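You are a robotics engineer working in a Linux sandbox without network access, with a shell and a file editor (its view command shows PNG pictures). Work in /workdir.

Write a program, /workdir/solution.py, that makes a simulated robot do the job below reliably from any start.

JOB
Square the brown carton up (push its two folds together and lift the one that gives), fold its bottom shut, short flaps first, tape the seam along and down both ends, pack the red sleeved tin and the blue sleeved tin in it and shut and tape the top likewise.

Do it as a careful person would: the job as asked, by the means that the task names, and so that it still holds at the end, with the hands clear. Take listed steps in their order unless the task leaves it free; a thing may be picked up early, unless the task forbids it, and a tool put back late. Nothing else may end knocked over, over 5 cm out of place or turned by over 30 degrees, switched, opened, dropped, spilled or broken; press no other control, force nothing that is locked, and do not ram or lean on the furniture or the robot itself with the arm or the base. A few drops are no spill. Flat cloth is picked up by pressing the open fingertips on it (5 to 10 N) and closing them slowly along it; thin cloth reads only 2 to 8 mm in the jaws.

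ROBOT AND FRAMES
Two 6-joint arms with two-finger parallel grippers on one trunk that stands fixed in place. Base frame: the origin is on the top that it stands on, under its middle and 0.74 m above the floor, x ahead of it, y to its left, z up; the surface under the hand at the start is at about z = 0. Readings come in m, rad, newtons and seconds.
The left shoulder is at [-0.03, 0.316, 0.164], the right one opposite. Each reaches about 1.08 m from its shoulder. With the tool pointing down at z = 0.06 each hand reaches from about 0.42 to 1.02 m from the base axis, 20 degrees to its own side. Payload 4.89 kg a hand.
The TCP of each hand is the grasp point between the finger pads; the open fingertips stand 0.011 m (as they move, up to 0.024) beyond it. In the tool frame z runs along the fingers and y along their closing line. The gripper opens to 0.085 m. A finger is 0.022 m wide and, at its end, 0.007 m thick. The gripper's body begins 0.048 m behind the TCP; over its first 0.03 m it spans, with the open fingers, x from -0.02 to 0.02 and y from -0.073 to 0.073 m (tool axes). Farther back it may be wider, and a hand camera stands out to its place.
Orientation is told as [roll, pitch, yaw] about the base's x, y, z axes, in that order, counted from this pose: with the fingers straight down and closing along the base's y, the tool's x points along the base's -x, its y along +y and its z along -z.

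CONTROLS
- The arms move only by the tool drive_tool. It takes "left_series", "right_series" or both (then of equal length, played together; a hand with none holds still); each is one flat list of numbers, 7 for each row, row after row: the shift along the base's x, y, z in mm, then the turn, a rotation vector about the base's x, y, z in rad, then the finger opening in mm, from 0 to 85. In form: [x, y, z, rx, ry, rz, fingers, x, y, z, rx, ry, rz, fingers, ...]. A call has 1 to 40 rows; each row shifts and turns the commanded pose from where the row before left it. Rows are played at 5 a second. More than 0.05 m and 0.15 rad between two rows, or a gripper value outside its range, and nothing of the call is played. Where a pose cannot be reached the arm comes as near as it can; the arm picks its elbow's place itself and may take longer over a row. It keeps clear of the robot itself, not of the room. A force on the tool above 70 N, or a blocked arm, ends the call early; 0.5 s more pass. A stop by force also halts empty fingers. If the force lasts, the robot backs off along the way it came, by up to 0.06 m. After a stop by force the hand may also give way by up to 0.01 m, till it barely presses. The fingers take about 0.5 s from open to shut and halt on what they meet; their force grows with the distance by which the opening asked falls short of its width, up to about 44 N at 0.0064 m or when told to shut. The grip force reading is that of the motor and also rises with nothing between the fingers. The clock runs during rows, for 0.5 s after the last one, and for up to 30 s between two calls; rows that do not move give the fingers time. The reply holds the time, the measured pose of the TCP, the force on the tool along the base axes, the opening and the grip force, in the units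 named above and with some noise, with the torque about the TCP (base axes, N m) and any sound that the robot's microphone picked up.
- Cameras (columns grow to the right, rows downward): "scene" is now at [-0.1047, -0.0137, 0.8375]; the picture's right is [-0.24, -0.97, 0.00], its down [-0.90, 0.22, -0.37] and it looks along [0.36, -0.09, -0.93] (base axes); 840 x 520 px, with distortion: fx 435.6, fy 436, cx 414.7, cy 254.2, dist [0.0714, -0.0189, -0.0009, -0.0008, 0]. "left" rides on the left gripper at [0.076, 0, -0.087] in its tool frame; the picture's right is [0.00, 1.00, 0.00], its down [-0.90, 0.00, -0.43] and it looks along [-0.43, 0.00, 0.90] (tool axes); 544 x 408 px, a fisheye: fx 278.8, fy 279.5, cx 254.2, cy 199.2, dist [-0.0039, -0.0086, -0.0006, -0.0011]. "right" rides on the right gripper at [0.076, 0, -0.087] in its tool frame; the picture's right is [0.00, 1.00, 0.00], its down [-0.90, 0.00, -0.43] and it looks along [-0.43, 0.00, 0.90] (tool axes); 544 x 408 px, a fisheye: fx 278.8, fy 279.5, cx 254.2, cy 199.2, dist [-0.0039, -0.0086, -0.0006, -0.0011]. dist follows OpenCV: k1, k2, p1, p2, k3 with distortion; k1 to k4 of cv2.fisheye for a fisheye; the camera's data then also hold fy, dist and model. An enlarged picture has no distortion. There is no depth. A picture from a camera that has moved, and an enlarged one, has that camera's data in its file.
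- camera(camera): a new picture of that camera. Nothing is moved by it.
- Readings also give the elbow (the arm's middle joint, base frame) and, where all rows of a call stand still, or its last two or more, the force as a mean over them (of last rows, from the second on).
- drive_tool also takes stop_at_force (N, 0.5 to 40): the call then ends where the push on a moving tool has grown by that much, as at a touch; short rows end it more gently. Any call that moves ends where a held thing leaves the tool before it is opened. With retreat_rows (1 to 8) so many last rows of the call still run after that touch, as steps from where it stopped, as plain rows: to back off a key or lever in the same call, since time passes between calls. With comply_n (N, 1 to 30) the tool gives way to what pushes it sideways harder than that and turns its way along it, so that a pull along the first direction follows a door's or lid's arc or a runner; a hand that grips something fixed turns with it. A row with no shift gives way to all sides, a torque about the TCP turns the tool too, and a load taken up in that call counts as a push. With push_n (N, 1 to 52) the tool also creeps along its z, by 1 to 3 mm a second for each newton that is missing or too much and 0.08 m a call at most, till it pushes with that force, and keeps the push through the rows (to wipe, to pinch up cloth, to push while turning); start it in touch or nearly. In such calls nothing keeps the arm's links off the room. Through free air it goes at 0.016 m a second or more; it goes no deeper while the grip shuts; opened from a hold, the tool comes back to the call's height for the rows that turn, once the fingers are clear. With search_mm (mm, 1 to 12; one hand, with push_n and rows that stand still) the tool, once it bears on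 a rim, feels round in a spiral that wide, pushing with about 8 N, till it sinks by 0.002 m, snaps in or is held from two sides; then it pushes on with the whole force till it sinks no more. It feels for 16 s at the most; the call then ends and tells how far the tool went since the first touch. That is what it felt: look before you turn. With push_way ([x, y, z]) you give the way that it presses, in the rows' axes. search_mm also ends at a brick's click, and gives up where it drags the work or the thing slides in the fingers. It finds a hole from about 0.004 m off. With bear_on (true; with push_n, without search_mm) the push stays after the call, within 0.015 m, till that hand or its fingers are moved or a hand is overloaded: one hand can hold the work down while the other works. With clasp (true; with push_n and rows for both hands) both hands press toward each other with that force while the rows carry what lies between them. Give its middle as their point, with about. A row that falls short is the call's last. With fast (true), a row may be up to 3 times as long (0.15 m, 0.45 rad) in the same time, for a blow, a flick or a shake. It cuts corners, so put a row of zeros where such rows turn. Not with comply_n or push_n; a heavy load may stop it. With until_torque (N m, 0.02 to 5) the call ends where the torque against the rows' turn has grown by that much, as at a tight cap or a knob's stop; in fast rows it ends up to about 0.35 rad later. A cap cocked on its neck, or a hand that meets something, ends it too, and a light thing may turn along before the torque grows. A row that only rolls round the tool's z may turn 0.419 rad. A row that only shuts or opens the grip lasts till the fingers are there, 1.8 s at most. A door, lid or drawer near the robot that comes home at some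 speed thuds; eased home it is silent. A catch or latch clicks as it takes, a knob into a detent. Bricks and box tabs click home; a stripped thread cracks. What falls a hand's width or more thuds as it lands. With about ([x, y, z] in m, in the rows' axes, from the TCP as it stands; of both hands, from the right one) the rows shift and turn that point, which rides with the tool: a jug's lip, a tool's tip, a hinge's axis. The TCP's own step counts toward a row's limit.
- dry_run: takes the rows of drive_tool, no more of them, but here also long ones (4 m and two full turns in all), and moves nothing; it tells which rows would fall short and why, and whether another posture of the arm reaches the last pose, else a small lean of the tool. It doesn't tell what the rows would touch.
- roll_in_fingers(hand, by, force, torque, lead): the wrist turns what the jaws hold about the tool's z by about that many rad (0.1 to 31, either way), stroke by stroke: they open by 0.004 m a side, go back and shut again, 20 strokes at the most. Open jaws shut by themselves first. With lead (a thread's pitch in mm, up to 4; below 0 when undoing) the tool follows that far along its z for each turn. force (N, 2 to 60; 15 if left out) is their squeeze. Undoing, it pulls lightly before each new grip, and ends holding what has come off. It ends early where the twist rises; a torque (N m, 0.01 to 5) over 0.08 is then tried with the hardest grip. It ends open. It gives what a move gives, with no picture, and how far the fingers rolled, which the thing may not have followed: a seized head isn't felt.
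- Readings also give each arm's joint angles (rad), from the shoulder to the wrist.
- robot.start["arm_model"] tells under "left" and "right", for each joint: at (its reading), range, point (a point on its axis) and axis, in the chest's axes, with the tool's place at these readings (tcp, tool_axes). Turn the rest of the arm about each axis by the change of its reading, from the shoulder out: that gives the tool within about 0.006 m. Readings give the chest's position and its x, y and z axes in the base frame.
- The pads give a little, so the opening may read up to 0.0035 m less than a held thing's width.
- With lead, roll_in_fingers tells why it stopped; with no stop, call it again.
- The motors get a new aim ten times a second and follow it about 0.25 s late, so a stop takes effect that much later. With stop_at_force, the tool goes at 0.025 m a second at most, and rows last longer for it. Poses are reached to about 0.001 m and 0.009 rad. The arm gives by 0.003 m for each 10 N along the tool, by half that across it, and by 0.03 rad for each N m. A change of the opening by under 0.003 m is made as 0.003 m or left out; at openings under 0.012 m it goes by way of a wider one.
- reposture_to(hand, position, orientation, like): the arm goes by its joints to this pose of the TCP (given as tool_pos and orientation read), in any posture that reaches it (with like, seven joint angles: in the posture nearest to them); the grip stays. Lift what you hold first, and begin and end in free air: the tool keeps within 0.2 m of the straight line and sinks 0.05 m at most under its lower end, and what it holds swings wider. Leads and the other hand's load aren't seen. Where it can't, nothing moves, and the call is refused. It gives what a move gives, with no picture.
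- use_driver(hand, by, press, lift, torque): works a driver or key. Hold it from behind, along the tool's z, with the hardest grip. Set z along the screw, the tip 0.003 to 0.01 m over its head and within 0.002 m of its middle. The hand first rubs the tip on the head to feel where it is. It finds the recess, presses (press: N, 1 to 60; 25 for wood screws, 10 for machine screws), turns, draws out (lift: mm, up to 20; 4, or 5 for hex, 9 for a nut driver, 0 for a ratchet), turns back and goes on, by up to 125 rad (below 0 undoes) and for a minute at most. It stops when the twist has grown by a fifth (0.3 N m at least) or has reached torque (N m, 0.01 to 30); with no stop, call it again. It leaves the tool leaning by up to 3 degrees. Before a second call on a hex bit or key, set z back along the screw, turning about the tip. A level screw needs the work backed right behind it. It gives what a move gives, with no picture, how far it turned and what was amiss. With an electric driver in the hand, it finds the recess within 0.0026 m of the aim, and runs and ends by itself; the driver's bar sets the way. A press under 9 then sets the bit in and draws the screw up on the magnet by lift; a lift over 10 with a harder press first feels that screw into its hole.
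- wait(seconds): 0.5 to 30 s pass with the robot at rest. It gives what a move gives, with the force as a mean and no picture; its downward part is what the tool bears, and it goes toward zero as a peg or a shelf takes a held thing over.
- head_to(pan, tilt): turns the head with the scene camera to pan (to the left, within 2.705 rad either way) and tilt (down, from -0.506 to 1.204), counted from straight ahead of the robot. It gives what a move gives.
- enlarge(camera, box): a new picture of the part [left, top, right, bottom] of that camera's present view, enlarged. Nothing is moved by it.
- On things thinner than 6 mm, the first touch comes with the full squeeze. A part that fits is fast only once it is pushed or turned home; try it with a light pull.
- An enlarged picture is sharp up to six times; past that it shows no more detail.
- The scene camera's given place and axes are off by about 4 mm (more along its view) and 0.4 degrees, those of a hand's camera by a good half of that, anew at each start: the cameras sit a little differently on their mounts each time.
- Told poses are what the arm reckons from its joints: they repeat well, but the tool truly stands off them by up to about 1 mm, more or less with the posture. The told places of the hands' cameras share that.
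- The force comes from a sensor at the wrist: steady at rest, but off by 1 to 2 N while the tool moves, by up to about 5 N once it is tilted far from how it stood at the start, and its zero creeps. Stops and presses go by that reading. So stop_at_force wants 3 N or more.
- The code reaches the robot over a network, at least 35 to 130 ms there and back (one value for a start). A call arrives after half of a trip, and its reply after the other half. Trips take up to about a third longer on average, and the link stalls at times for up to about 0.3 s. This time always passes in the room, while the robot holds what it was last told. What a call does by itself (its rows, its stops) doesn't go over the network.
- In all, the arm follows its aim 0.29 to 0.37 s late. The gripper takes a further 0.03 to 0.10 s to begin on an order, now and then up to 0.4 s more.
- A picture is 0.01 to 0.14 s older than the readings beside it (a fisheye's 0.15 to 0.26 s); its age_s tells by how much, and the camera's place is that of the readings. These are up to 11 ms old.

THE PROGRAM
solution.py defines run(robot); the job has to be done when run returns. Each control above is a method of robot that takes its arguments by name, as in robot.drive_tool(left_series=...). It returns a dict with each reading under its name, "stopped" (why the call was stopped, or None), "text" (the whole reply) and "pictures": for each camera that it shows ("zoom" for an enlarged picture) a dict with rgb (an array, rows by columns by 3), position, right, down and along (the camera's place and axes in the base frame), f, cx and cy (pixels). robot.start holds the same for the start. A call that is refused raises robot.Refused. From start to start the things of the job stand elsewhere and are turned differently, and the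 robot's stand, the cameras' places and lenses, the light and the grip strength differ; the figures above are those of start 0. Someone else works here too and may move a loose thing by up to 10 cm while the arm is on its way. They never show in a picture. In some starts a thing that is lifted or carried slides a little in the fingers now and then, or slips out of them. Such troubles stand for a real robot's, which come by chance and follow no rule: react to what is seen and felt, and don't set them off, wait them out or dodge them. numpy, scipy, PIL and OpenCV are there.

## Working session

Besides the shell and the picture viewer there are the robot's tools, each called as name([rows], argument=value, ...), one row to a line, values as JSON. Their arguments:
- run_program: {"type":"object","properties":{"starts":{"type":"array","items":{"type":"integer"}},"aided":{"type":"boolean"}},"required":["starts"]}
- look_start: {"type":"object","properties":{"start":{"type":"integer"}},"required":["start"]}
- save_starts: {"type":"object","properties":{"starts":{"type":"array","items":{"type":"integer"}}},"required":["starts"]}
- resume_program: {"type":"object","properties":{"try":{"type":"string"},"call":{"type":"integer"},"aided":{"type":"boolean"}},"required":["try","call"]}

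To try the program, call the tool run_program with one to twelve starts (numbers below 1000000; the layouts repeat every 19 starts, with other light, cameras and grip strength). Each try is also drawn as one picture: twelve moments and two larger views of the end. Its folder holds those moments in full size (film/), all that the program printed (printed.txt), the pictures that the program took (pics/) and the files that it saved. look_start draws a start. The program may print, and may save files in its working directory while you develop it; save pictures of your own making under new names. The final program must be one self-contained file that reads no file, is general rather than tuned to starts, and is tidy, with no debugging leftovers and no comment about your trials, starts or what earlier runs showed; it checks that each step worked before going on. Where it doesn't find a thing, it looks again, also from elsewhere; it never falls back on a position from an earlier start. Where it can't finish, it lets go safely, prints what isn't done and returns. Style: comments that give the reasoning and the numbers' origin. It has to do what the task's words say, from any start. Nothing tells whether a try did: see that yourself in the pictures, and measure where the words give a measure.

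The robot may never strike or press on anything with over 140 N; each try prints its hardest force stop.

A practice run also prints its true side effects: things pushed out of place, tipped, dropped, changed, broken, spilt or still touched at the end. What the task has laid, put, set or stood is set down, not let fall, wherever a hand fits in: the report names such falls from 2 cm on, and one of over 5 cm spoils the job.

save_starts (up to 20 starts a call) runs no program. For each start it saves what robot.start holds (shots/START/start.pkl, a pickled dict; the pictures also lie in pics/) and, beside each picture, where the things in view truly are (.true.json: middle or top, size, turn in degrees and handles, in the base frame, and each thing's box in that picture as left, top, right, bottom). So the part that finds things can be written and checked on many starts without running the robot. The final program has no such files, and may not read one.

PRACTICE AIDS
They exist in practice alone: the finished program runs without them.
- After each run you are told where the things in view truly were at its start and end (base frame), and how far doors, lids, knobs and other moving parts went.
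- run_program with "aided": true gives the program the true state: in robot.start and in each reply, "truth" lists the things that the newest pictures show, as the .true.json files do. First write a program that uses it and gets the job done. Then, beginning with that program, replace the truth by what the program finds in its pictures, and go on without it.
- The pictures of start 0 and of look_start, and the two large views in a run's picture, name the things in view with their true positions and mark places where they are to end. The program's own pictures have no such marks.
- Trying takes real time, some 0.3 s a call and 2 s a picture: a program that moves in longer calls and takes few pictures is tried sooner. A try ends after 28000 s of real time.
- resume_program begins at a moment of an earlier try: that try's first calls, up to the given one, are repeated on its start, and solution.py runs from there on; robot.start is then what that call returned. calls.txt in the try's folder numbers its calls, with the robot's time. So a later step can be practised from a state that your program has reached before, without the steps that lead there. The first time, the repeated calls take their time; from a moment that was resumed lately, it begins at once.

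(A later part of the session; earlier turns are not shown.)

```bash
cd /workdir; for r in 060_start76 060_start70; do echo == $r; grep -E '^(STEP|  )' runs/$r/log.txt | grep -vE 'roller|  find (gun|red|blue|carton)|rooms|find_box|again blue' | cut -c1-150 | awk '/STEP 8/{exit} 1'; done; grep drag_carton runs/060_start76/log.txt | cut -c1-120 | head -12
```

```text
== 060_start76
STEP 0 survey real 0
STEP 1 plan real 13
  sites W (320 -18 55.0) T (306 -40 25.0) 1 S (275 -60 -83.0) (275 -60 -83.0) gun (180 -200 135.0)
STEP 2 square the carton real 39
  again red tin (138 19 16.2) 0.49 was (138 17 15.8) true (139 17 17.0)
  again carton (184 -232 -114.7) 0.46 was (184 -231 -114.9) true (188 -232 -116.0)
  carton (184 -230 -115.6) true (188 -232 -116.0)
  again carton (191 -231 -114.9) 0.43 was (184 -230 -115.6) true (188 -232 -116.0)
  again carton (288 -71 -98.5) 0.48 was (275 -60 -83.0) true (292 -73 -99.0)
  carton (290 -72 -99.0) true (292 -73 -99.0)
  again carton (294 -72 -98.5) 0.44 was (290 -72 -99.0) true (292 -73 -99.0)
  again carton (279 -64 -85.8) 0.50 was (275 -60 -83.0) true (284 -65 -86.0)
  carton (283 -63 -86.6) true (284 -65 -86.0)
  again carton (279 -63 -85.9) 0.45 was (283 -63 -86.6) true (284 -65 -86.0)
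  carton (279 -63 -83.6) true (283 -64 -84.0)
  again carton (278 -63 -83.6) 0.47 was (279 -63 -83.6) true (283 -64 -84.0)
  BOX (280 -58 -84.1) up0 [0, 0, 0, 0] a89 err(-2 -0 -0.1) 
STEP 3 stand it bottom up real 192
  BOX (302 -39 -85.5) up-1 [0, -3, 3, 3] a89 err(5 -6 -4.5) lb=0 rb=0 rw=85
STEP 4 fold the bottom's short flaps real 216
  !!TROUBLE ('the blue tin is not where it was',) park_tins:1864 pick:1822
  BOX (303 -39 -84.7) up-1 [0, -3, 0, 3] a89 err(6 -6 -3.7) lb=0 rb=0 rw=85
  !!TROUBLE ('the blue tin is not where it was',) park_tins:1864 pick:1822
  BOX (299 -38 -85.9) up-1 [0, 0, 0, 3] a89 err(2 -5 -4.9) lb=0 rb=0 rw=85
  !!TROUBLE ('the blue tin is not where it was',) park_tins:1864 pick:1822
  BOX (303 -39 -84.8) up-1 [0, -3, 0, 3] a89 err(6 -6 -3.8) lb=0 rb=0 rw=85
  !!TROUBLE ('the blue tin is not where it was',) park_tins:1864 pick:1822
  BOX (304 -39 -85.0) up-1 [0, -3, 0, 3] a89 err(7 -6 -4.0) lb=0 rb=0 rw=85
  !!TROUBLE ('the blue tin is not where it was',) park_tins:1864 pick:1822
  BOX (303 -39 -84.7) up-1 [0, -3, 0, 3] a89 err(6 -6 -3.7) lb=0 rb=0 rw=85
  BOX (316 -21 -126.4) up-1 [0, -3, 0, 0] a89 err(-5 -6 -1.4) bb=0 lb=0 rb=0
  BOX (316 -21 -126.2) up-1 [0, -3, 0, -3] a89 err(-5 -6 -1.2) bb=0 lb=0 rb=0
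  BOX (316 -22 -126.0) up-1 [69, 66, 0, -3] a89 err(-3 -3 -0.0) bb=-2 rb=66
STEP 5 fold the bottom's long flaps real 396
  !!TROUBLE ('the blue tin is not where it was',) park_tins:1864 pick:1822
  BOX (316 -23 -125.9) up-1 [72, 66, 0, -3] a89 err(-3 -4 0.1) bb=-2 rb=66
  BOX (316 -22 -126.3) up-1 [72, 66, 48, 51] a89 err(-2 -2 0.7) 
STEP 6 tape the bottom real 513
  BOX (314 -21 -126.4) up-1 [72, 66, 90, 90] a89 err(-2 -2 0.6) 
  TAPE (-1, 0) True
  TAPE (1,) True
STEP 7 turn the box over real 699
  !!TROUBLE ('the blue tin is not where it was',) park_tins:1864 pick:1822
  BOX (313 -22 -127.1) up-1 [0, 0, 0, 0] a90 err(-3 -3 -0.1) 
  !!TROUBLE ('the blue tin is not where it was',) park_tins:1864 pick:1822
  BOX (314 -22 -127.0) up-1 [0, 0, 0, 0] a90 err(-2 -3 -0.0) 
  !!TROUBLE ('the blue tin is not where it was',) park_tins:1864 pick:1822
  BOX (313 -22 -127.0) up-1 [0, 0, 0, 0] a90 err(-3 -3 -0.0) 
  !!TROUBLE ('the blue tin is not where it was',) park_tins:1864 pick:1822
  BOX (313 -22 -127.0) up-1 [0, 0, 0, 0] a90 err(-3 -3 0.0) 
  !!TROUBLE ('the blue tin is not where it was',) park_tins:1864 pick:1822
  BOX (313 -22 -127.0) up-1 [0, 0, 0, 0] a90 err(-3 -3 0.0) 
  BOX (306 -41 -154.7) up-1 [0, 0, 0, 0] a90 err(-4 -3 0.3) 
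  BOX (304 -41 115.2) up0 [0, 0, 0, 0] a90 err(-1 -0 0.2) 
  BOX (304 -39 24.2) up1 [0, 0, 0, 0] a90 err(-2 1 -0.8) 
== 060_start70
STEP 0 survey real 0
STEP 1 plan real 13
  sites W (290 -32 55.0) T (258 -80 25.0) 1 S (221 -40 -76.0) (231 -79 -76.0) gun (320 -500 -120.0)
STEP 2 square the carton real 44
  carton (280 -216 -112.8) true (281 -217 -113.0)
  again red tin (-30 220 48.2) 0.55 was (-28 218 45.0) true (-27 220 -135.0)
  again carton (282 -217 -113.2) 0.45 was (280 -216 -112.8) true (281 -217 -113.0)
  again carton (227 -42 -79.6) 0.50 was (221 -40 -76.0) true (230 -43 -80.0)
  carton (229 -42 -79.8) true (230 -43 -80.0)
  again carton (230 -43 -80.6) 0.46 was (229 -42 -79.8) true (230 -43 -80.0)
  carton (224 -41 -76.1) true (226 -42 -76.0)
  again carton (222 -41 -76.1) 0.46 was (224 -41 -76.1) true (226 -42 -76.0)
  BOX (238 -77 -73.5) up0 [0, 0, 0, 0] a89 err(-3 0 0.5) 
STEP 3 stand it bottom up real 174
  BOX (256 -55 -75.6) up-1 [-3, 0, 3, 0] a89 err(-3 0 0.4) fb=0 rb=-0 rw=90
STEP 4 fold the bottom's short flaps real 198
  BOX (291 -35 -124.0) up-1 [0, 0, 3, 0] a89 err(1 -2 1.0) bb=1 lb=0 rb=-0
  again gun (195 -588 -9.4) 0.49 was (191 -586 -10.8) true (189 -587 -9.0)
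  BOX (291 -35 -124.1) up-1 [0, 0, 3, 0] a89 err(1 -2 0.9) bb=1 lb=0 rb=-0
  BOX (289 -35 -124.1) up-1 [66, 66, 3, 0] a89 err(0 -1 0.9) bb=1 rb=66
STEP 5 fold the bottom's long flaps real 277
  BOX (290 -36 -124.4) up-1 [66, 66, 54, 51] a89 err(-0 -1 0.6) bb=52 rb=87
STEP 6 tape the bottom real 361
  again gun (316 -497 -119.6) 0.56 was (319 -501 -120.6) true -
  BOX (290 -35 -124.2) up-1 [66, 66, 90, 90] a89 err(0 -1 0.8) rb=90
  TAPE (-1, 0) True
  TAPE (1,) False
  BOX (291 -34 -124.3) up-1 [66, 66, 90, 90] a89 err(-0 -0 0.7) rb=90
  TAPE (-1, 0) True
  TAPE (1,) True
STEP 7 turn the box over real 732
  again gun (314 -498 -119.6) 0.48 was (316 -495 -120.2) true (317 -492 -120.0)
  BOX (290 -36 -125.0) up-1 [0, 0, 0, 0] a90 err(-1 -2 0.0) rb=90
  BOX (259 -81 -154.3) up-1 [0, 0, 0, 0] a90 err(-1 -2 0.7) bb=90 bw=90 rb=90
  BOX (256 -82 115.6) up0 [0, 0, 0, 0] a90 err(0 -0 0.6) lb=90 lw=90
  BOX (258 -81 25.1) up1 [0, 0, 0, 0] a90 err(0 -1 0.1) bt=1
36 drag_carton:1930 t=101 |r p[165,-270,27] F[-1.5,-0.4,-0.7] M[-0.01,-0.15,0.12] w85.3
37 drag_carton:1931/press:530 t=103 |r p[165,-270,26] F[-4.1,-4.2,18.1] M[0.0,-0.03,0.06] w85.5
38 drag_carton:1934 t=108 |r p[282,-104,26] F[2.6,-4.0,11.9] M[0.01,-0.16,0.15] w86.3
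39 drag_carton:1935 t=110 |r p[280,-103,66] F[-0.3,0.2,-0.3] M[-0.06,-0.03,0.02] w85.3 STOP stopped in row 3 (right hand
40 drag_carton:1935 t=111 |r p[281,-104,86] F[-1.1,-0.1,-0.4] M[-0.04,-0.13,0.1] w85.3
46 drag_carton:1930 t=125 |l p[284,-112,24] F[-0.3,0.2,0.5] M[-0.02,-0.04,0.01] w85.3
47 drag_carton:1931/press:530 t=126 |l p[285,-112,23] F[-1.8,3.5,10.2] M[-0.08,0.05,-0.05] w85.5
48 drag_carton:1931/press:530 t=128 |l p[285,-112,23] F[-2.8,5.2,17.6] M[-0.1,0.09,-0.04] w85.5
49 drag_carton:1934 t=132 |l p[284,-102,22] F[2.6,-4.3,11.6] M[-0.07,-0.29,-0.06] w86.3
50 drag_carton:1935 t=134 |l p[281,-100,58] F[-0.2,0.0,-0.4] M[0.0,-0.03,-0.02] w85.3 STOP stopped in row 3 (left hand):
51 drag_carton:1935 t=135 |l p[280,-99,82] F[-0.3,0.1,-0.3] M[0.0,-0.04,-0.02] w85.3
57 drag_carton:1930 t=149 |l p[285,-103,24] F[-0.1,-0.2,0.0] M[0.03,-0.02,0.0] w85.3
```

```bash
cd /workdir; awk '/STEP 6/{p=1} /STEP 7/{exit} p' runs/060_start70/log.txt | grep -E "roller|H:|GUN|TAPE" | sed -E 's/^([0-9]+) [^ ]+ t=[0-9]+ \|l p\[[^]]*\]/\1/; s/M\[[^]]*\] w[0-9.]+//' | cut -c1-90 | paste - - | cut -c1-190
```

```text
  GUN IN HAND roller off [ 4.4614  0.     -9.8039] pitch 0.4	167 F[-2.7,-2.0,-2.4]  H:rip
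      roller [-115.1    0.7  127.7] F [-5.9  0.1  0.3]	168 F[-2.5,-1.3,-4.0]  H:rip
      roller [-114.2    1.2  149.5] F [-5.2  0.3 -1.3]	169 F[-2.2,-0.7,-0.9]  H:rip
      roller [-113.3    1.   175. ] F [-4.5  0.4  1.8]	170 F[0.8,3.3,-2.9]  H:rip
      roller [-93.1   2.  187.6] F [ 0.4 -0.2  9.5]	174 F[0.0,2.3,7.5]  H:rip
      roller [-70.5   2.1 187.5] F [-0.8  0.3 10.2]	178 F[0.4,2.8,4.7]  H:rip
      roller [-50.4   2.7 187.7] F [-0.2  0.3  9.4]	181 F[0.6,2.9,5.5]  H:rip,rip
      roller [-20.9   2.3 187.9] F [0.3 0.6 9.4]	183 F[0.7,3.2,7.4]  H:rip,rip,rip
      roller [ 17.6   2.  188.1] F [ 0.3  0.2 10.1]	184 F[0.3,3.5,6.7]  H:rip,rip
      roller [ 57.8   2.2 188.3] F [0.4 0.7 9.4]	189 F[2.0,4.7,-1.1]  H:rip,rip
190 F[5.6,9.2,-1.0]  H:rip	      roller [113.3   1.2 171.6] F [4.9 0.2 0.8]
      roller [113.1   0.9 153.8] F [5.5 0.3 2. ]	      roller [113.5   1.1 134.5] F [ 5.4 -0.1  1.9]
196 F[4.2,8.2,-1.1]  H:snap	  TAPE (-1, 0) True
  TAPE (1,) False	  GUN IN HAND roller off [  1.9926   0.     -12.9991] pitch 1.6
228 F[-2.4,-1.7,-2.3]  H:rip	      roller [-115.3   -1.   128. ] F [-6.2 -0.1  0.1]
229 F[-2.3,-1.2,-3.9]  H:rip	      roller [-114.8   -0.4  148.9] F [-5.7  0.1 -1.5]
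230 F[-2.2,-0.8,-1.3]  H:rip	      roller [-114.2   -0.   174.1] F [-5.4  0.2  1.1]
231 F[0.9,3.1,-2.7]  H:rip	      roller [-95.7   0.6 187.9] F [-0.3 -0.1  9.7]
235 F[0.3,2.4,8.0]  H:rip	      roller [-71.2   0.4 188.2] F [-1.3 -0.  10.4]
239 F[0.7,3.1,-2.2]  H:rip	240 F[1.0,3.7,5.5]  H:rip
      roller [-49.8   0.7 188.3] F [ 0.4  0.1 10.1]	242 F[0.6,3.0,6.0]  H:rip
      roller [-22.2   1.5 188.5] F [-0.6  0.   8.4]	243 F[1.1,2.8,7.4]  H:rip,rip,rip
      roller [ 17.1   0.1 188.5] F [-0.5 -0.5  9.8]	244 F[0.6,3.3,6.7]  H:rip,rip
      roller [ 57.2   0.8 189. ] F [-0.4  0.2  9.1]	249 F[2.0,4.6,-1.2]  H:rip,rip
250 F[6.1,9.9,-0.4]  H:rip	      roller [113.2   1.7 171.2] F [ 4.6 -0.4  0.7]
      roller [113.4   1.7 154.4] F [ 5. -0.  2.]	253 F[4.9,8.0,-0.6]  H:rip
      roller [113.4   1.9 134.1] F [ 5.9 -0.7  1.8]	256 F[4.9,9.7,-0.6]  H:snap
  TAPE (-1, 0) True	  TAPE (1,) True
```

```bash
cd /workdir; grep -E "look_at_box|hand_picture" runs/060_start70/log.txt | grep camera | awk '$1>196 && $1<272' | cut -c1-80; python - <<'E'
import sys; sys.path.insert(0,'/tmp')
from r1 import *
import cv2
R=replies('runs/060_start70')
ns=[n for n in R if R[n][0]=='camera' and 196<n<272 and 'left' in R[n][1].get('pictures',{})]; print(ns)
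g=lambda n: cv2.convertScaleAbs(R[n][1]['pictures']['left']['rgb'],alpha=1.8)
cv2.imwrite('v/a.png',np.hstack([g(ns[0]),g(ns[-1])])[...,::-1])
E
```

```text
211 look_at_box:1777/hand_picture:1169 t=572 camera left
214 loose_thing:1212/hand_picture:1169 t=579 camera left
226 grip_on_gun:1219/hand_picture:1169 t=615 camera left
271 look_at_box:1777/hand_picture:1169 t=726 camera left
[211, 214, 226, 271]
```

View /workdir/v/a.png

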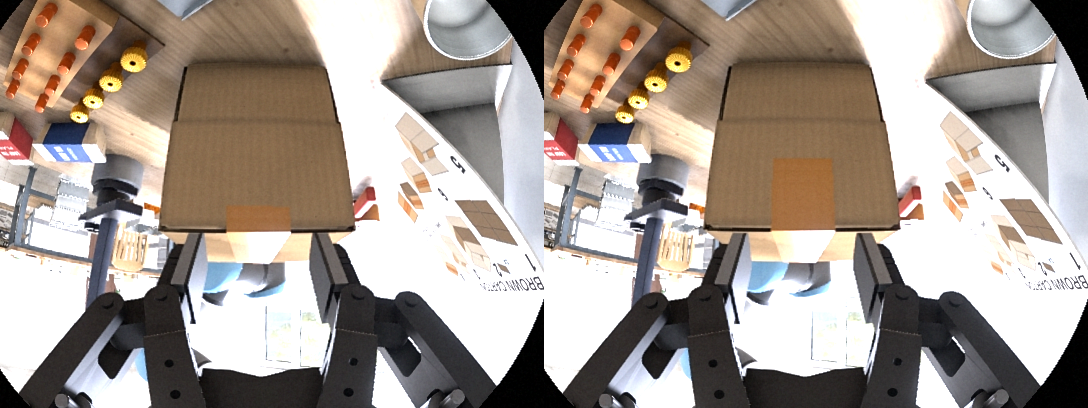

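```bash
cd /workdir; cat > /tmp/t1.py <<'E'
import sys; sys.path.insert(0,'/tmp')
from r1 import *
import re
def passes(run):
    L=open(run+'/log.txt').read().split('\n'); R=replies(run); T=[json.loads(l) for l in open(run+'/truth.jsonl')]
    for i,l in enumerate(L):
        if 'GUN IN HAND' in l:
            n0=int([x for x in L[:i] if x[:1].isdigit()][-1].split()[0]); t=[t for t in T if t['call']==n0][0]; box=box_of(t['box']); G=box.ground()
            f0=np.array(R[n0+1][1]['left_wrist_force']); out=[]; res=[]
            for x in L[i+1:]:
                if 'TAPE' in x: res.append(x.strip()[5:])
                if 'STEP' in x or 'GUN IN' in x: break
                if x[:1].isdigit() and '|l' in x and 'tape:' in x and not res:
                    n=int(x.split()[0]); k=R[n][1]; a=arms_of(k)[0]
                    p=S.apply(S.inverse(G)@a.tool@S.inverse(np.array(t['held']['left'][1])),S.ROLLER); F=G[:3,:3].T@(a.force-f0)
                    if 0.1<p[0]<0.16 and p[2]<box.top()+0.005: out.append('%.0f:%.1f/%.1f%s'%((box.top()-p[2])*1000,F[0],F[2],{'r':'R','s':'S'}.get(str(k.get('heard'))[2:3],'') if k.get('heard') else ''))
            print(run[5:],n0,'grip%.0f'%R[n0+1][1]['left_grip_force'],' '.join(out),res[-1:] )
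for r in sys.argv[1:]: passes(r)
E
python /tmp/t1.py runs/057_start48 runs/058_start32 runs/060_start70 runs/060_start76 2>&1 | cut -c1-260; awk '$1>=189 && $1<=193' runs/060_start70/log.txt | grep tape | cut -c1-130
```

```text
057_start48 145 grip28 9:-0.6/0.8 6:5.3/0.9 24:5.0/1.5 44:4.8/1.4 44:4.5/0.4 45:4.9/1.3 46:-0.8/0.4 ['(1,) True']
057_start48 328 grip28 12:-0.6/0.2 10:3.5/0.2 29:4.9/1.0 49:4.5/1.0 49:4.9/0.2 49:5.6/0.5 51:-0.6/0.2 ['(1,) True']
058_start32 170 grip38  []
058_start32 210 grip37 8:1.3/1.5 7:8.3/1.4 24:5.4/1.8 44:5.4/2.0 45:4.1/0.0 45:4.5/0.9 44:6.5/1.7 46:-0.1/1.2 ['(1,) True']
060_start70 165 grip34 6:2.3/1.6 5:8.0/1.7 22:5.5/2.0 42:5.4/1.9 42:4.7/1.1 42:4.7/1.0 43:6.4/1.6 44:1.8/1.1 ['(1,) False']
060_start70 226 grip34 8:1.5/1.2 7:8.2/2.0 23:5.0/2.0 43:5.9/1.8 44:4.4/0.6 44:5.0/1.2 44:7.3/1.8 46:0.4/1.3 ['(1,) True']
060_start76 237 grip41 8:4.3/-0.4 7:9.7/-0.3 23:5.3/-0.4 43:5.4/-0.1 44:4.8/-0.7 44:5.1/-0.8 44:5.8/-0.3 46:1.2/-0.7 ['(1,) True']
189 tape:2152 t=526 |l p[419,173,319] F[2.0,4.7,-1.1] M[0.39,0.06,-0.45] w22.0 H:rip,rip
190 tape:2154/stroke:2115 t=528 |l p[415,169,324] F[5.6,9.2,-1.0] M[0.91,-0.44,-0.42] w22.0 H:rip
192 tape:2154/stroke:2115 t=532 |l p[416,170,305] F[3.6,7.5,-0.7] M[0.77,-0.24,-0.38] w22.0
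193 tape:2154/stroke:2115 t=534 |l p[416,170,286] F[3.8,7.2,-0.8] M[0.73,-0.21,-0.41] w22.0
```

```bash
cd /workdir; export OMP_NUM_THREADS=1; grep -n "def tin_grip" src/*.py; python - <<'E'
exec(open('/tmp/ed1.py').read())
F='e_job.py' if 'def tin_grip' in open('src/e_job.py').read() else 'c_things.py'
sub(F,'''    """The tool in a tin's frame: across it, the fingertips 18 mm down its sides, leant along it."""
    return pose([at, 0, 2 * TIN[2] + 0.002], leaning(X, lean, camera * X))''','''    """The tool in a tin's frame: across it and leant along it. The pads bear on its rim alone, so they reach well below that."""
    return pose([at, 0, 2 * TIN[2] - 0.01], leaning(X, lean, camera * X))''')
sub(F,'TIN_GRIPS = [tin_grip(lean, camera) for lean in (0, 15, -15, 30, -30) for camera in (1, -1)]','TIN_GRIPS = [tin_grip(lean, camera, 0.025 * lean / 45) for lean in (0, 15, -15, 30, -30, 45, -45) for camera in (1, -1)]')
sub('c_things.py','WIDTHS = {"gun": HANDLE_WIDTH, **{name: 2 * TIN[1] for name in TINS}}   # where they are gripped','WIDTHS = {"gun": (0.015, 0.029), **{name: (0.035, 0.064) for name in TINS}}   # in the jaws; a fallen tin may lie on its side')
sub('e_job.py','''            (0.02, 0, rim + 0.02), (0.02, 0, 0.05), (0.035, 9, 0.046), (0.035, 9, 0.003), (0.02, -11, 0.046), (0.02, -11, 0.002), (0.02, 5.5, 0.002))]''',
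'''            (0.02, 0, rim + 0.02), (0.02, 0, 0.066), (0.035, 9, 0.062), (0.035, 9, 0.003), (0.02, -11, 0.074), (0.02, -11, 0.014), (0.02, 5.5, 0.014))]''')
sub('e_job.py','''    def missing(self):''','''    @staticmethod
    def holds(arm, name):
        return WIDTHS[name][0] < arm.width < WIDTHS[name][1]

    def missing(self):''')
sub('e_job.py','abs(arm.width - WIDTHS[self.held[arm.side][0]]) > 0.007:','not self.holds(arm, self.held[arm.side][0]):')
sub('e_job.py','if abs(arm.width - WIDTHS[name]) > 0.007:','if not self.holds(arm, name):')
sub('e_job.py','''tool(wall + 0.001, over - 0.009, END_TILT), tool(wall + 0.002, top - 0.012, END_TILT)]}, 0.004)
        offset = stroke(-X, *[(wall, top - depth, END_TILT, 5.5) for depth in (0.012, 0.03, LEG)])''','''tool(wall + 0.002, over - 0.009, END_TILT), tool(wall + 0.007, top - 0.012, END_TILT)]}, 0.004, settle=True)
        unloaded = left.force   # the sensor's zero has shifted with the tilt
        offset = stroke(-X, (wall, top - 0.012, END_TILT, 3), *[(wall, top - depth, END_TILT, 5.7) for depth in (0.012, 0.03, LEG)])''')
sub('b_arm.py','if abs(missing) < 0.7 + 0.1 * force:','if abs(missing) < 0.3 + 0.11 * force:')
sub('d_see.py','''    place, score = far if far[1] > max(near[1], FOUND) + 0.03 else near
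''','''    # Half hidden, a tin also fits when turned on the spot, so that has to show plainly.
    place, score = far if far[1] > max(near[1], FOUND) + 0.03 and (far[1] > PLAIN or apart(far[0], old)[0] > 0.03) else near
''')
sub('d_see.py','''        for arm, x, y in ((self.cell.right, 0.4, -0.45), (self.cell.right, 0.3, -0.7), (self.cell.left, 0.35, 0.05)):
''','''        left, right = self.cell.arms
        for arm, x, y in ((left, 0.54, -0.03), (right, 0.4, -0.45), (right, 0.3, -0.7), (left, 0.2, 0.08), (left, 0.4, 0.25)):
''')
E
sed -n '/def pack(self/,/# ---- the whole/p' src/e_job.py | head -3; python dev/build.py dev; time dev/kall.sh 0 1 6 13
```

```text
src/e_job.py:3:def tin_grip(lean, camera, at=0):
    def pack(self, name, corner):
        """Lay a tin lengthwise in one half of the box."""
        cell, left = self.cell, self.left
0  OK sim 841 cpu 55 n19   W[0.32,-0.02,55.0] S[0.28,-0.06,-83.0,-0.06] T[0.33,-0.04,25.0]+1 gun[0.18,-0.2,135.0,True] 25s ['gunway24', 'gunway32']  
1  OK sim 760 cpu 21 n17   W[0.29,-0.0,45.0] S[0.3,0.14,-100.0,0.06] T[0.29,-0.0,45.0]+1 gun[0.38,-0.38,-120.0,True] 8s   
6  OK sim 874 cpu 127 n20   W[0.3,-0.13,55.0] S[0.3,-0.13,-86.0,-0.13] T[0.31,-0.12,25.0]+1 gun[0.32,-0.48,-135.0,False] 31s ['gunway0'] {'e the carton': 5, 'e the bottom': 4, 'tape the top': 5} [('tape the bottom', ['tape', 'travel'], (-0.003, 'w2-Oupper', 'left'))]
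13  OK sim 925 cpu 112 n21   W[0.32,-0.02,55.0] S[0.21,-0.04,-68.0,-0.11] T[0.26,-0.08,25.0]+1 gun[0.18,-0.2,135.0,False] 23s ['gunway0']  [("fold the bottom's long flaps", ['fold_long_flaps', 'play'], (-0.012, 'fingers-Ofingers', 'left'))]
real	2m48.275s
user	4m59.386s
sys	0m5.591s
```

```bash
cd /workdir; cat > /tmp/x.py <<'E'
_pick=Job.pick; _first=[1]
def pick(self,arm,name,grips,spot=None):
    if _first and name=='blue tin': _first.pop(); grips=[raised(g,0.012) for g in grips]
    return _pick(self,arm,name,grips,spot)
Job.pick=pick
E
python dev/build.py dev 060_start70 9 /tmp/x.py
```

```text
resume 060_start70 call 365
```

resume_program(try="060_start70", call=365, aided=true)

```text
start 70: the program ran to its end; ended at 1323 s after 141 calls; force stops 0; side effects: none; picture: runs/064_start70/film.png
truly, at the start (base frame, m): brown carton middle [0.281, -0.217, 0.002], turned -113.0 degrees; red sleeved tin middle [0.181, 0.02, 0.021], turned -172.0 degrees; brown carton inside top [0.24, -0.199, 0.079], turned -113.0 degrees; blue sleeved tin middle [0.428, 0.068, 0.021], turned 66.0 degrees; round pie tin middle [0.565, 0.055, 0.023], turned -90.0 degrees; leaflet middle [0.522, -0.263, 0.133], turned -98.0 degrees; round pie tin middle [0.57, 0.18, 0.023], turned -90.0 degrees; round pie tin middle [0.57, -0.65, 0.023], turned -90.0 degrees; end handle middle [0.375, 0.157, 0.009], turned -90.0 degrees; end handle middle [0.375, 0.232, 0.009], turned -90.0 degrees; thumb nut middle [0.274, 0.145, 0.018], turned -90.0 degrees; brown carton back top flap middle [0.305, -0.389, 0.011], turned to 0.0 degrees (shut 90.0, open 0.0)
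truly, at the end (base frame, m): brown carton middle [0.228, 0.012, 0.052], turned 53.0 degrees
truly, parts that move: brown carton back top flap turns from 90 (shut) to 0 (open) degrees: 0 at the start, -1.8 to 90.3 on the way, 90.2 at the end; brown carton front top flap turns from 90 (shut) to 0 (open) degrees: -0 at the start, -0.2 to 90.3 on the way, 90.3 at the end; brown carton left top flap turns from 90 (shut) to 0 (open) degrees: -0 at the start, -0 to 114 on the way, 90 at the end; brown carton right top flap turns from 90 (shut) to 0 (open) degrees: 1 at the start, 1 to 115.3 on the way, 90 at the end; brown carton left wall turns from 90 (shut) to 0 (open) degrees: 89.8 at the start, 89.8 to 89.8 on the way, 89.8 at the end; brown carton back wall turns from 90 (shut) to 0 (open) degrees: 90.2 at the start, 90.2 to 90.2 on the way, 90.2 at the end; brown carton right wall turns from 90 (shut) to 0 (open) degrees: 89.8 at the start, 89.8 to 89.8 on the way, 89.8 at the end; brown carton left bottom flap turns from 90 (shut) to 0 (open) degrees: 89.8 at the start, 89.7 to 89.8 on the way, 89.7 at the end
done
steps 11@396 12@429 13@493 real 448
```

```bash
cd /workdir; r=064_start70; grep -E '^(STEP|  )' runs/$r/log.txt | grep -vE 'roller|  find (gun|red|blue|carton)|rooms|find_box' | cut -c1-170 | head -30; grep -E "pack:|pick:|lift:" runs/$r/log.txt | cut -c1-120 | head -12; python /tmp/t1.py runs/$r
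```

```text
STEP 9 pack the blue tin real 0
  !!TROUBLE ("a move was stopped (stopped in row 12 (left hand): the force on the tool changed by as much as was asked; the commanded pose now lies on the row's line, as 
  TINS IN {'blue tin'} [('red ', [0.35, -0.035, 0.028], 144.0), ('blue', [0.253, -0.054, 0.028], -35.0)]
  BOX (292 -36 54.5) up1 [-3, 3, 3, 0] a90 err(-2 -3 0.5) 
STEP 10 fold the top's short flaps real 45
  BOX (291 -37 54.1) up1 [66, 66, 0, 0] a90 err(-1 -1 0.1) 
STEP 11 fold the top's long flaps real 81
  BOX (288 -35 53.8) up1 [66, 66, 51, 51] a90 err(-1 -1 0.8) 
STEP 12 tape the top real 198
  BOX (287 -34 53.8) up1 [66, 66, 90, 90] a90 err(-3 0 0.8) 
  TAPE (-1, 0) True
  TAPE (1,) True
STEP 13 put the tape gun back real 424
  again gun (314 -502 -119.5) 0.49 was (315 -501 -120.1) true (317 -497 -119.0)
  BOX (287 -34 53.7) up1 [0, 0, 0, 0] a90 err(-2 0 0.7) 
369 pick:2377/pick:1830 t=968 |l p[58,118,94] F[0.3,0.4,0.8] M[-0.03,0.05,0.01] w85.1
370 pick:2377/pick:1831 t=971 |l p[64,112,44] F[-0.2,0.4,1.0] M[-0.03,0.0,0.01] w85.1
371 pick:1832/grip:519 t=973 |l p[64,111,45] F[-0.1,-0.1,3.4] M[0.04,0.02,0.01] w57.2
372 pack:2177/lift:1840 t=974 |l p[65,112,94] F[-0.2,0.6,-0.6] M[-0.09,-0.03,0.01] w57.2
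373 pack:2178/travel:582 t=978 |l p[271,-64,240] F[-0.4,0.1,-0.3] M[-0.01,-0.05,0.01] w57.2
375 pack:2180 t=988 |l p[250,-68,102] F[0.4,-0.7,-0.2] M[0.08,0.03,-0.03] w57.2
376 pack:2181/lower:536 t=991 |l p[250,-68,58] F[0.5,-0.6,-0.2] M[0.05,0.05,-0.02] w57.2 STOP stopped in row 12 (left ha
  !!TROUBLE ("a move was stopped (stopped in row 12 (left hand): the force on the tool changed by as much as was asked; 
378 pack:2183 t=994 |l p[250,-67,104] F[0.3,-0.5,-0.1] M[0.07,0.04,-0.03] w65.1
379 pack:2187 t=997 |l p[271,-63,240] F[0.1,-0.1,0.4] M[0.03,-0.01,-0.02] w65.1
433 pick:2377/pick:1830 t=1140 |l p[346,-421,68] F[1.0,1.5,2.1] M[0.04,-0.04,-0.04] w50.4
434 pick:2377/pick:1831 t=1143 |l p[328,-451,32] F[1.3,1.4,2.7] M[0.08,-0.04,-0.08] w50.4
064_start70 446 grip34 12:1.4/1.4 11:4.8/1.6 11:7.7/1.9 29:7.5/2.5 48:6.9/2.0 48:5.5/1.0 49:6.2/1.3 50:1.4/1.0 ['(1,) True']
```

```bash
cd /workdir; cat > /tmp/x.py <<'E'
def _tin(tag):
    t=SPY.truth.get('blue sleeved tin'); print(tag,np.round(SPY.cell.left.tool[:3,3]-t['centre'],3),'w%.1f'%(SPY.cell.left.width*1000),t['tilt'],end='; ')
def _pack(self,name,corner):
    cell,left=self.cell,self.left
    try:
        for up in ORDER:
            place=self.places[name]
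            self.lift(left,name,self.pick(left,name,[raised(g,up) for g in PACKING_GRIPS]))
            cell.travel(left,self.plan.packing(self.box,corner).poses[0]); _tin(up)
            self.put(left,place)
    except Trouble as e: print(up,e); _tin('lost')
    raise SystemExit
Job.pack=_pack
ORDER=[0]*5+[0.012]*5
E
python dev/build.py dev 060_start70 9 /tmp/x.py
```

```text
resume 060_start70 call 365
```

resume_program(try="060_start70", call=365, aided=true)

```text
start 70: the program ran to its end; ended at 1224 s after 130 calls; force stops 0; side effects: none; picture: runs/065_start70/film.png
truly, at the start (base frame, m): brown carton middle [0.281, -0.217, 0.002], turned -113.0 degrees; red sleeved tin middle [0.181, 0.02, 0.021], turned -172.0 degrees; brown carton inside top [0.24, -0.199, 0.079], turned -113.0 degrees; blue sleeved tin middle [0.428, 0.068, 0.021], turned 66.0 degrees; round pie tin middle [0.565, 0.055, 0.023], turned -90.0 degrees; leaflet middle [0.522, -0.263, 0.133], turned -98.0 degrees; round pie tin middle [0.57, 0.18, 0.023], turned -90.0 degrees; round pie tin middle [0.57, -0.65, 0.023], turned -90.0 degrees; end handle middle [0.375, 0.157, 0.009], turned -90.0 degrees; end handle middle [0.375, 0.232, 0.009], turned -90.0 degrees; thumb nut middle [0.274, 0.145, 0.018], turned -90.0 degrees; brown carton back top flap middle [0.305, -0.389, 0.011], turned to 0.0 degrees (shut 90.0, open 0.0)
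truly, at the end (base frame, m): brown carton middle [0.232, 0.012, 0.053], turned 54.0 degrees; red sleeved tin middle [0.35, -0.035, 0.028], turned 144.0 degrees; brown carton inside top [0.294, -0.033, 0.008], turned 54.0 degrees; blue sleeved tin middle [0.057, 0.119, 0.021], turned 45.0 degrees; thumb nut middle [0.145, 0.145, 0.018], turned -90.0 degrees; tack pin middle [0.145, 0.2, 0.025], turned -90.0 degrees; thumb nut middle [0.188, 0.145, 0.018], turned -90.0 degrees; tack pin middle [0.145, 0.245, 0.025], turned -90.0 degrees; tack pin middle [0.188, 0.2, 0.025], turned -90.0 degrees; tack pin middle [0.188, 0.245, 0.025], turned -90.0 degrees; thumb nut middle [0.231, 0.145, 0.018], turned -90.0 degrees; brown carton front top flap middle [0.232, 0.012, 0.142], turned to -0.0 degrees (shut 90.0, open 0.0); tack pin middle [0.231, 0.2, 0.025], turned -90.0 degrees; tack pin middle [0.231, 0.245, 0.025], turned -90.0 degrees; thumb nut middle [0.274, 0.145, 0.018], turned -90.0 degrees; tack pin middle [0.274, 0.2, 0.025], turned -90.0 degrees
truly, parts that move: brown carton back top flap turns from 90 (shut) to 0 (open) degrees: 0 at the start, 0 to 1.3 on the way, 1.3 at the end; brown carton front top flap turns from 90 (shut) to 0 (open) degrees: -0 at the start, -0 to -0 on the way, -0 at the end; brown carton left top flap turns from 90 (shut) to 0 (open) degrees: -0 at the start, -0 to -0 on the way, -0 at the end; brown carton right top flap turns from 90 (shut) to 0 (open) degrees: 1 at the start, 1 to 1 on the way, 1 at the end; brown carton left wall turns from 90 (shut) to 0 (open) degrees: 89.8 at the start, 89.8 to 89.8 on the way, 89.8 at the end; brown carton back wall turns from 90 (shut) to 0 (open) degrees: 90.2 at the start, 90.2 to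 90.2 on the way, 90.2 at the end; brown carton right wall turns from 90 (shut) to 0 (open) degrees: 89.8 at the start, 89.8 to 89.8 on the way, 89.8 at the end; brown carton left bottom flap turns from 90 (shut) to 0 (open) degrees: 89.8 at the start, 89.8 to 89.8 on the way, 89.8 at the end
0 [-0.009 -0.013  0.011] w56.8 0; 0 [-0.009 -0.013  0.011] w56.8 0; 0 [-0.01  -0.014  0.011] w56.8 0; 0 [-0.011 -0.014  0.011] w56.8 0; 0 [-0.011 -0.015  0.015] w56.8 3; 0.012 [-0.007 -0.009  0.024] w57.2 1; 0.012 [-0.007 -0.009  0.026] w57.2 4; 0.012 [-0.007 -0.009  0.023] w57.2 0; 0.012 [-0.007 -0.009  0.023] w57.2 0; 0.012 [-0.006 -0.009  0.024] w57.2 0;
```

```bash
cd /workdir; export OMP_NUM_THREADS=1; python - <<'E'
exec(open('/tmp/ed1.py').read())
F='e_job.py'
sub(F,'''JAWS = {''','''HIGH_GRIPS = [raised(grip, 0.014) for grip in TIN_GRIPS]   # for a tin that has fallen among other things
JAWS = {''')
sub(F,'''        move.moved, move.room = laid_out(frames, balls), min(move.room, room[np.argmax(room > 0):].min())   # it may start in touch
        if move.room <= 0:''','''        move.moved, move.room = laid_out(frames, balls), min(move.room, room[np.argmax(room > 0):].min())   # it may start in touch
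        if move.room <= 0 or room.min() < min(room[0] - 0.003, 0):''')
cut(F,'''    def carrying(self, arms''','''    def parking(self''','''    def carrying(self, arms, name, place, grips, spots):
        """The move that takes a loose thing to one of the spots by one of the grips, earlier ones by preference."""
        return self.cell.choose_arm(arms, [Move(reaching(place, grip) + reaching(spot, grip), (spot, grip)) for spot in spots for grip in grips], JAWS[name], name)

''')
sub('b_arm.py','''    def choose_pair(self''','''    def choose_arm(self, arms, moves, opening, work):
        """The roomiest of the moves, made by whichever of these arms has more room for it."""
        arm = max(arms, key=lambda arm: self.merit(self.rate(arm, moves, opening, work=work)).max(initial=-1))
        return self.choose(arm, moves, opening, work=work)

    def choose_pair(self''')
cut(F,'''        def moves():
            holds = [touching(np.array([at, 0, 0.011])''','''    def rolling(self''','''        holds = [touching(np.array([at, 0, 0.011]), leaning(X, lean, camera * X), OPEN, -Z)
                 for at in (0.04, 0, 0.09) for lean in (0, -15, 15, -30, 30) for camera in (1, -1)]
        return self.drawing("carton", way, holds, OPEN)

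    def freeing(self, name, place, reserved):
        """One hand's move that slides a cornered tin under its shut fingertips to where it can be gripped."""
        steps = [(far * cos(angle), far * sin(angle), 0) for far in (0.05, 0.08, 0.12) for angle in range(0, 360, 30)]
        holds = [touching(LOOSE_HEIGHT * Z, turn(Z, yaw) @ leaning(X, lean, camera * X), SHUT, -Z)
                 for lean in (15, 30, 45) for yaw in range(0, 360, 45) for camera in (1, -1)]

        def moves_of(goal):
            way = [blend(place, goal, share) for share in sweep(0, 1, 0.125)]
            self.carrying(self.cell.arms, name, goal, TIN_GRIPS, [goal])
            move = self.drawing(name, way, holds, SHUT)
            self.moving(move, way, TIN_BALLS, name)
            return [move]

        goals = shifted(place, np.array(steps))
        return self.best(goals[self.floor_room(goals, TIN_BALLS, [name]) > 0.005], moves_of, f"to get at the {name}", 36)[1][0]

    def drawing(self, name, way, holds, opening):
        """The move that presses on a thing by one of the holds and takes it along a way."""
        moves = [Move([raised(way[0] @ hold, 0.06), *[place @ hold for place in way], raised(way[-1] @ hold, 0.06)], way[-1]) for hold in holds]
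        return self.cell.choose_arm(self.cell.arms, moves, opening, name)

''')
sub(F,'def freeing(self, name, place, reserved):','def freeing(self, name, place):')
sub(F,'''    def pick(self, arm, name, grips, spot=None):
        """Grip a loose thing by the best of the grips with which it can also be set down on `spot`."""
        cell, place = self.cell, self.places[name]
        moves = [Move(reaching(place, grip) + ([] if spot is None else reaching(spot, grip)), grip) for grip in grips]
        move = cell.choose(arm, moves, JAWS[name], work=name)
''','''    def pick(self, arm, name, grips):
        """Grip a loose thing by the best of the grips."""
        cell, place = self.cell, self.places[name]
        move = cell.choose(arm, [Move(reaching(place, grip), grip) for grip in grips], JAWS[name], work=name)
''')
cut(F,'''            if spots:
                move = self.plan.carrying''','''        self.gun_home = self.places''','''            if spots and not self.move_tin(name, spots):
                return self.drag(name, self.plan.freeing(name, self.places[name]))
            self.parked[name] = self.places[name]

    def move_tin(self, name, spots):
        """Carry a tin to one of the spots, if a hand has room to grip it."""
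        for grips in TIN_GRIPS, HIGH_GRIPS:
            try:
                move = self.plan.carrying(self.cell.arms, name, self.places[name], grips, spots)
            except Trouble:
                continue
            spot, grip = move.way
            self.lift(move.arm, name, self.pick(move.arm, name, [grip]))
            self.put(move.arm, spot)
            return True

    def move_gun(self, spots):
        """The right hand takes the gun to one of the spots. It slides it if it can: lifted flat, the gun pivots in a weak grip."""
        spot, grip = self.plan.carrying([self.right], "gun", self.places["gun"], FETCH_GRIPS, spots).way
        self.pick(self.right, "gun", [grip])
''')
cut(F,'''    def drag_carton(self):''','''    def box_is_placed''','''    def drag_carton(self):
        self.drag("carton", self.plan.dragging(self.places["carton"], self.squaring_site))

    def drag(self, name, move):
        """Press the fingertips on a thing and draw it over the table; rubber holds better on it than wood does."""
        cell, arm, poses = self.cell, move.arm, move.poses
        cell.begin(move)
        self.check_in_place()
        unloaded = arm.force
        cell.lower(arm, raised(poses[1], 0.002), 12)
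        cell.press(arm, -Z, 18, 0.0003, unloaded)
        sunk = arm.aim[2, 3] - poses[1][2, 3]
        self.set_place(name, move.way)
        cell.drive({arm: [raised(tool, sunk) for tool in poses[1:-1]]}, 0.012, 0.05, settle=True)
        cell.drive({arm: poses[-1:]}, 0.02)

''')
sub(F,'TRIES = 5 ','TRIES = 6 ')
s=open('dev/spy.py').read()
s=s.replace("        robot.start=more[0]\n","        if not globals().get('AFTER'): robot.start=more[0]\n")
s=s.replace("    else: job=dev_job(robot)\n","        if globals().get('AFTER'):\n            for a in job.cell.arms: a.aim=a.tool; a.opening=a.width\n            AFTER(job)\n    else: job=dev_job(robot)\n")
open('dev/spy.py','w').write(s)
s=open('dev/kmock.py').read().replace("elif not j.box and j.places['carton'] is j.squaring_site","elif not j.box and np.abs(j.places['carton']-j.squaring_site).max()<1e-9"); open('dev/kmock.py','w').write(s)
E
cat > /tmp/f1.py <<'E'
# can a tin that lies anywhere be got at?
import sys,time; sys.path.insert(0,'/tmp')
from k1 import *
k=int(sys.argv[1]); c,places=cell_for(k); P=S.Planner(c); d=pickle.load(open('/tmp/plan%d.pkl'%k,'rb')); box=S.Box(d['taping_site'],(-1,)); c.blocks['box']=box.solid()
c.blocks['gun']=S.blocks_of('gun',d['gun_spot']); rng=np.random.default_rng(1); N='blue tin'; res=[]
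spots=P.tin_spots(N,S.on_table(0.3,0,0),d['taping_site'],d['reserved']); print(mm(spots[0]))
while len(res)<int(sys.argv[2]):
    p=S.on_table(rng.uniform(-0.1,0.55),rng.uniform(-0.15,0.3),rng.uniform(0,180))
    if min(S.block_distance(S.apply(p,S.TIN_BALLS[:,:3]),*b).min() for b in box.solid()+S.MOUNTS+c.blocks['bench'])<0.018: continue
    if np.hypot(p[0,3]-0.06,p[1,3]-0.12)>0.16 and np.hypot(p[0,3]-0.47,p[1,3]-0.08)>0.1: continue
    c.blocks[N]=S.blocks_of(N,p); t=time.time()
    for what,f in(('deep',lambda:P.carrying(c.arms,N,p,S.TIN_GRIPS,spots[:4])),('high',lambda:P.carrying(c.arms,N,p,S.HIGH_GRIPS,spots[:4])),('drag',lambda:P.freeing(N,p)),('NONE',lambda:0)):
        try: f(); break
        except S.Trouble: pass
    res.append(what)
    if what in('drag','NONE'): print(what,mm(p),'%.0fs'%(time.time()-t),end='; ')
print({w:res.count(w) for w in res})
E
python dev/build.py dev; (python /tmp/f1.py 13 60 > /tmp/o1.txt &); python /tmp/f1.py 0 60; sleep 8; cat /tmp/o1.txt
```

```text
(478 183 90.0)
drag (482 40 106.1) 1s; drag (104 -9 103.8) 1s; drag (394 119 165.2) 1s; drag (86 276 173.1) 1s; {'deep': 43, 'high': 13, 'drag': 4}
(489 99 90.0)
drag (405 126 165.1) 1s; drag (104 -9 103.8) 1s; drag (394 119 165.2) 1s; drag (86 276 173.1) 1s; {'deep': 45, 'high': 11, 'drag': 4}
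```

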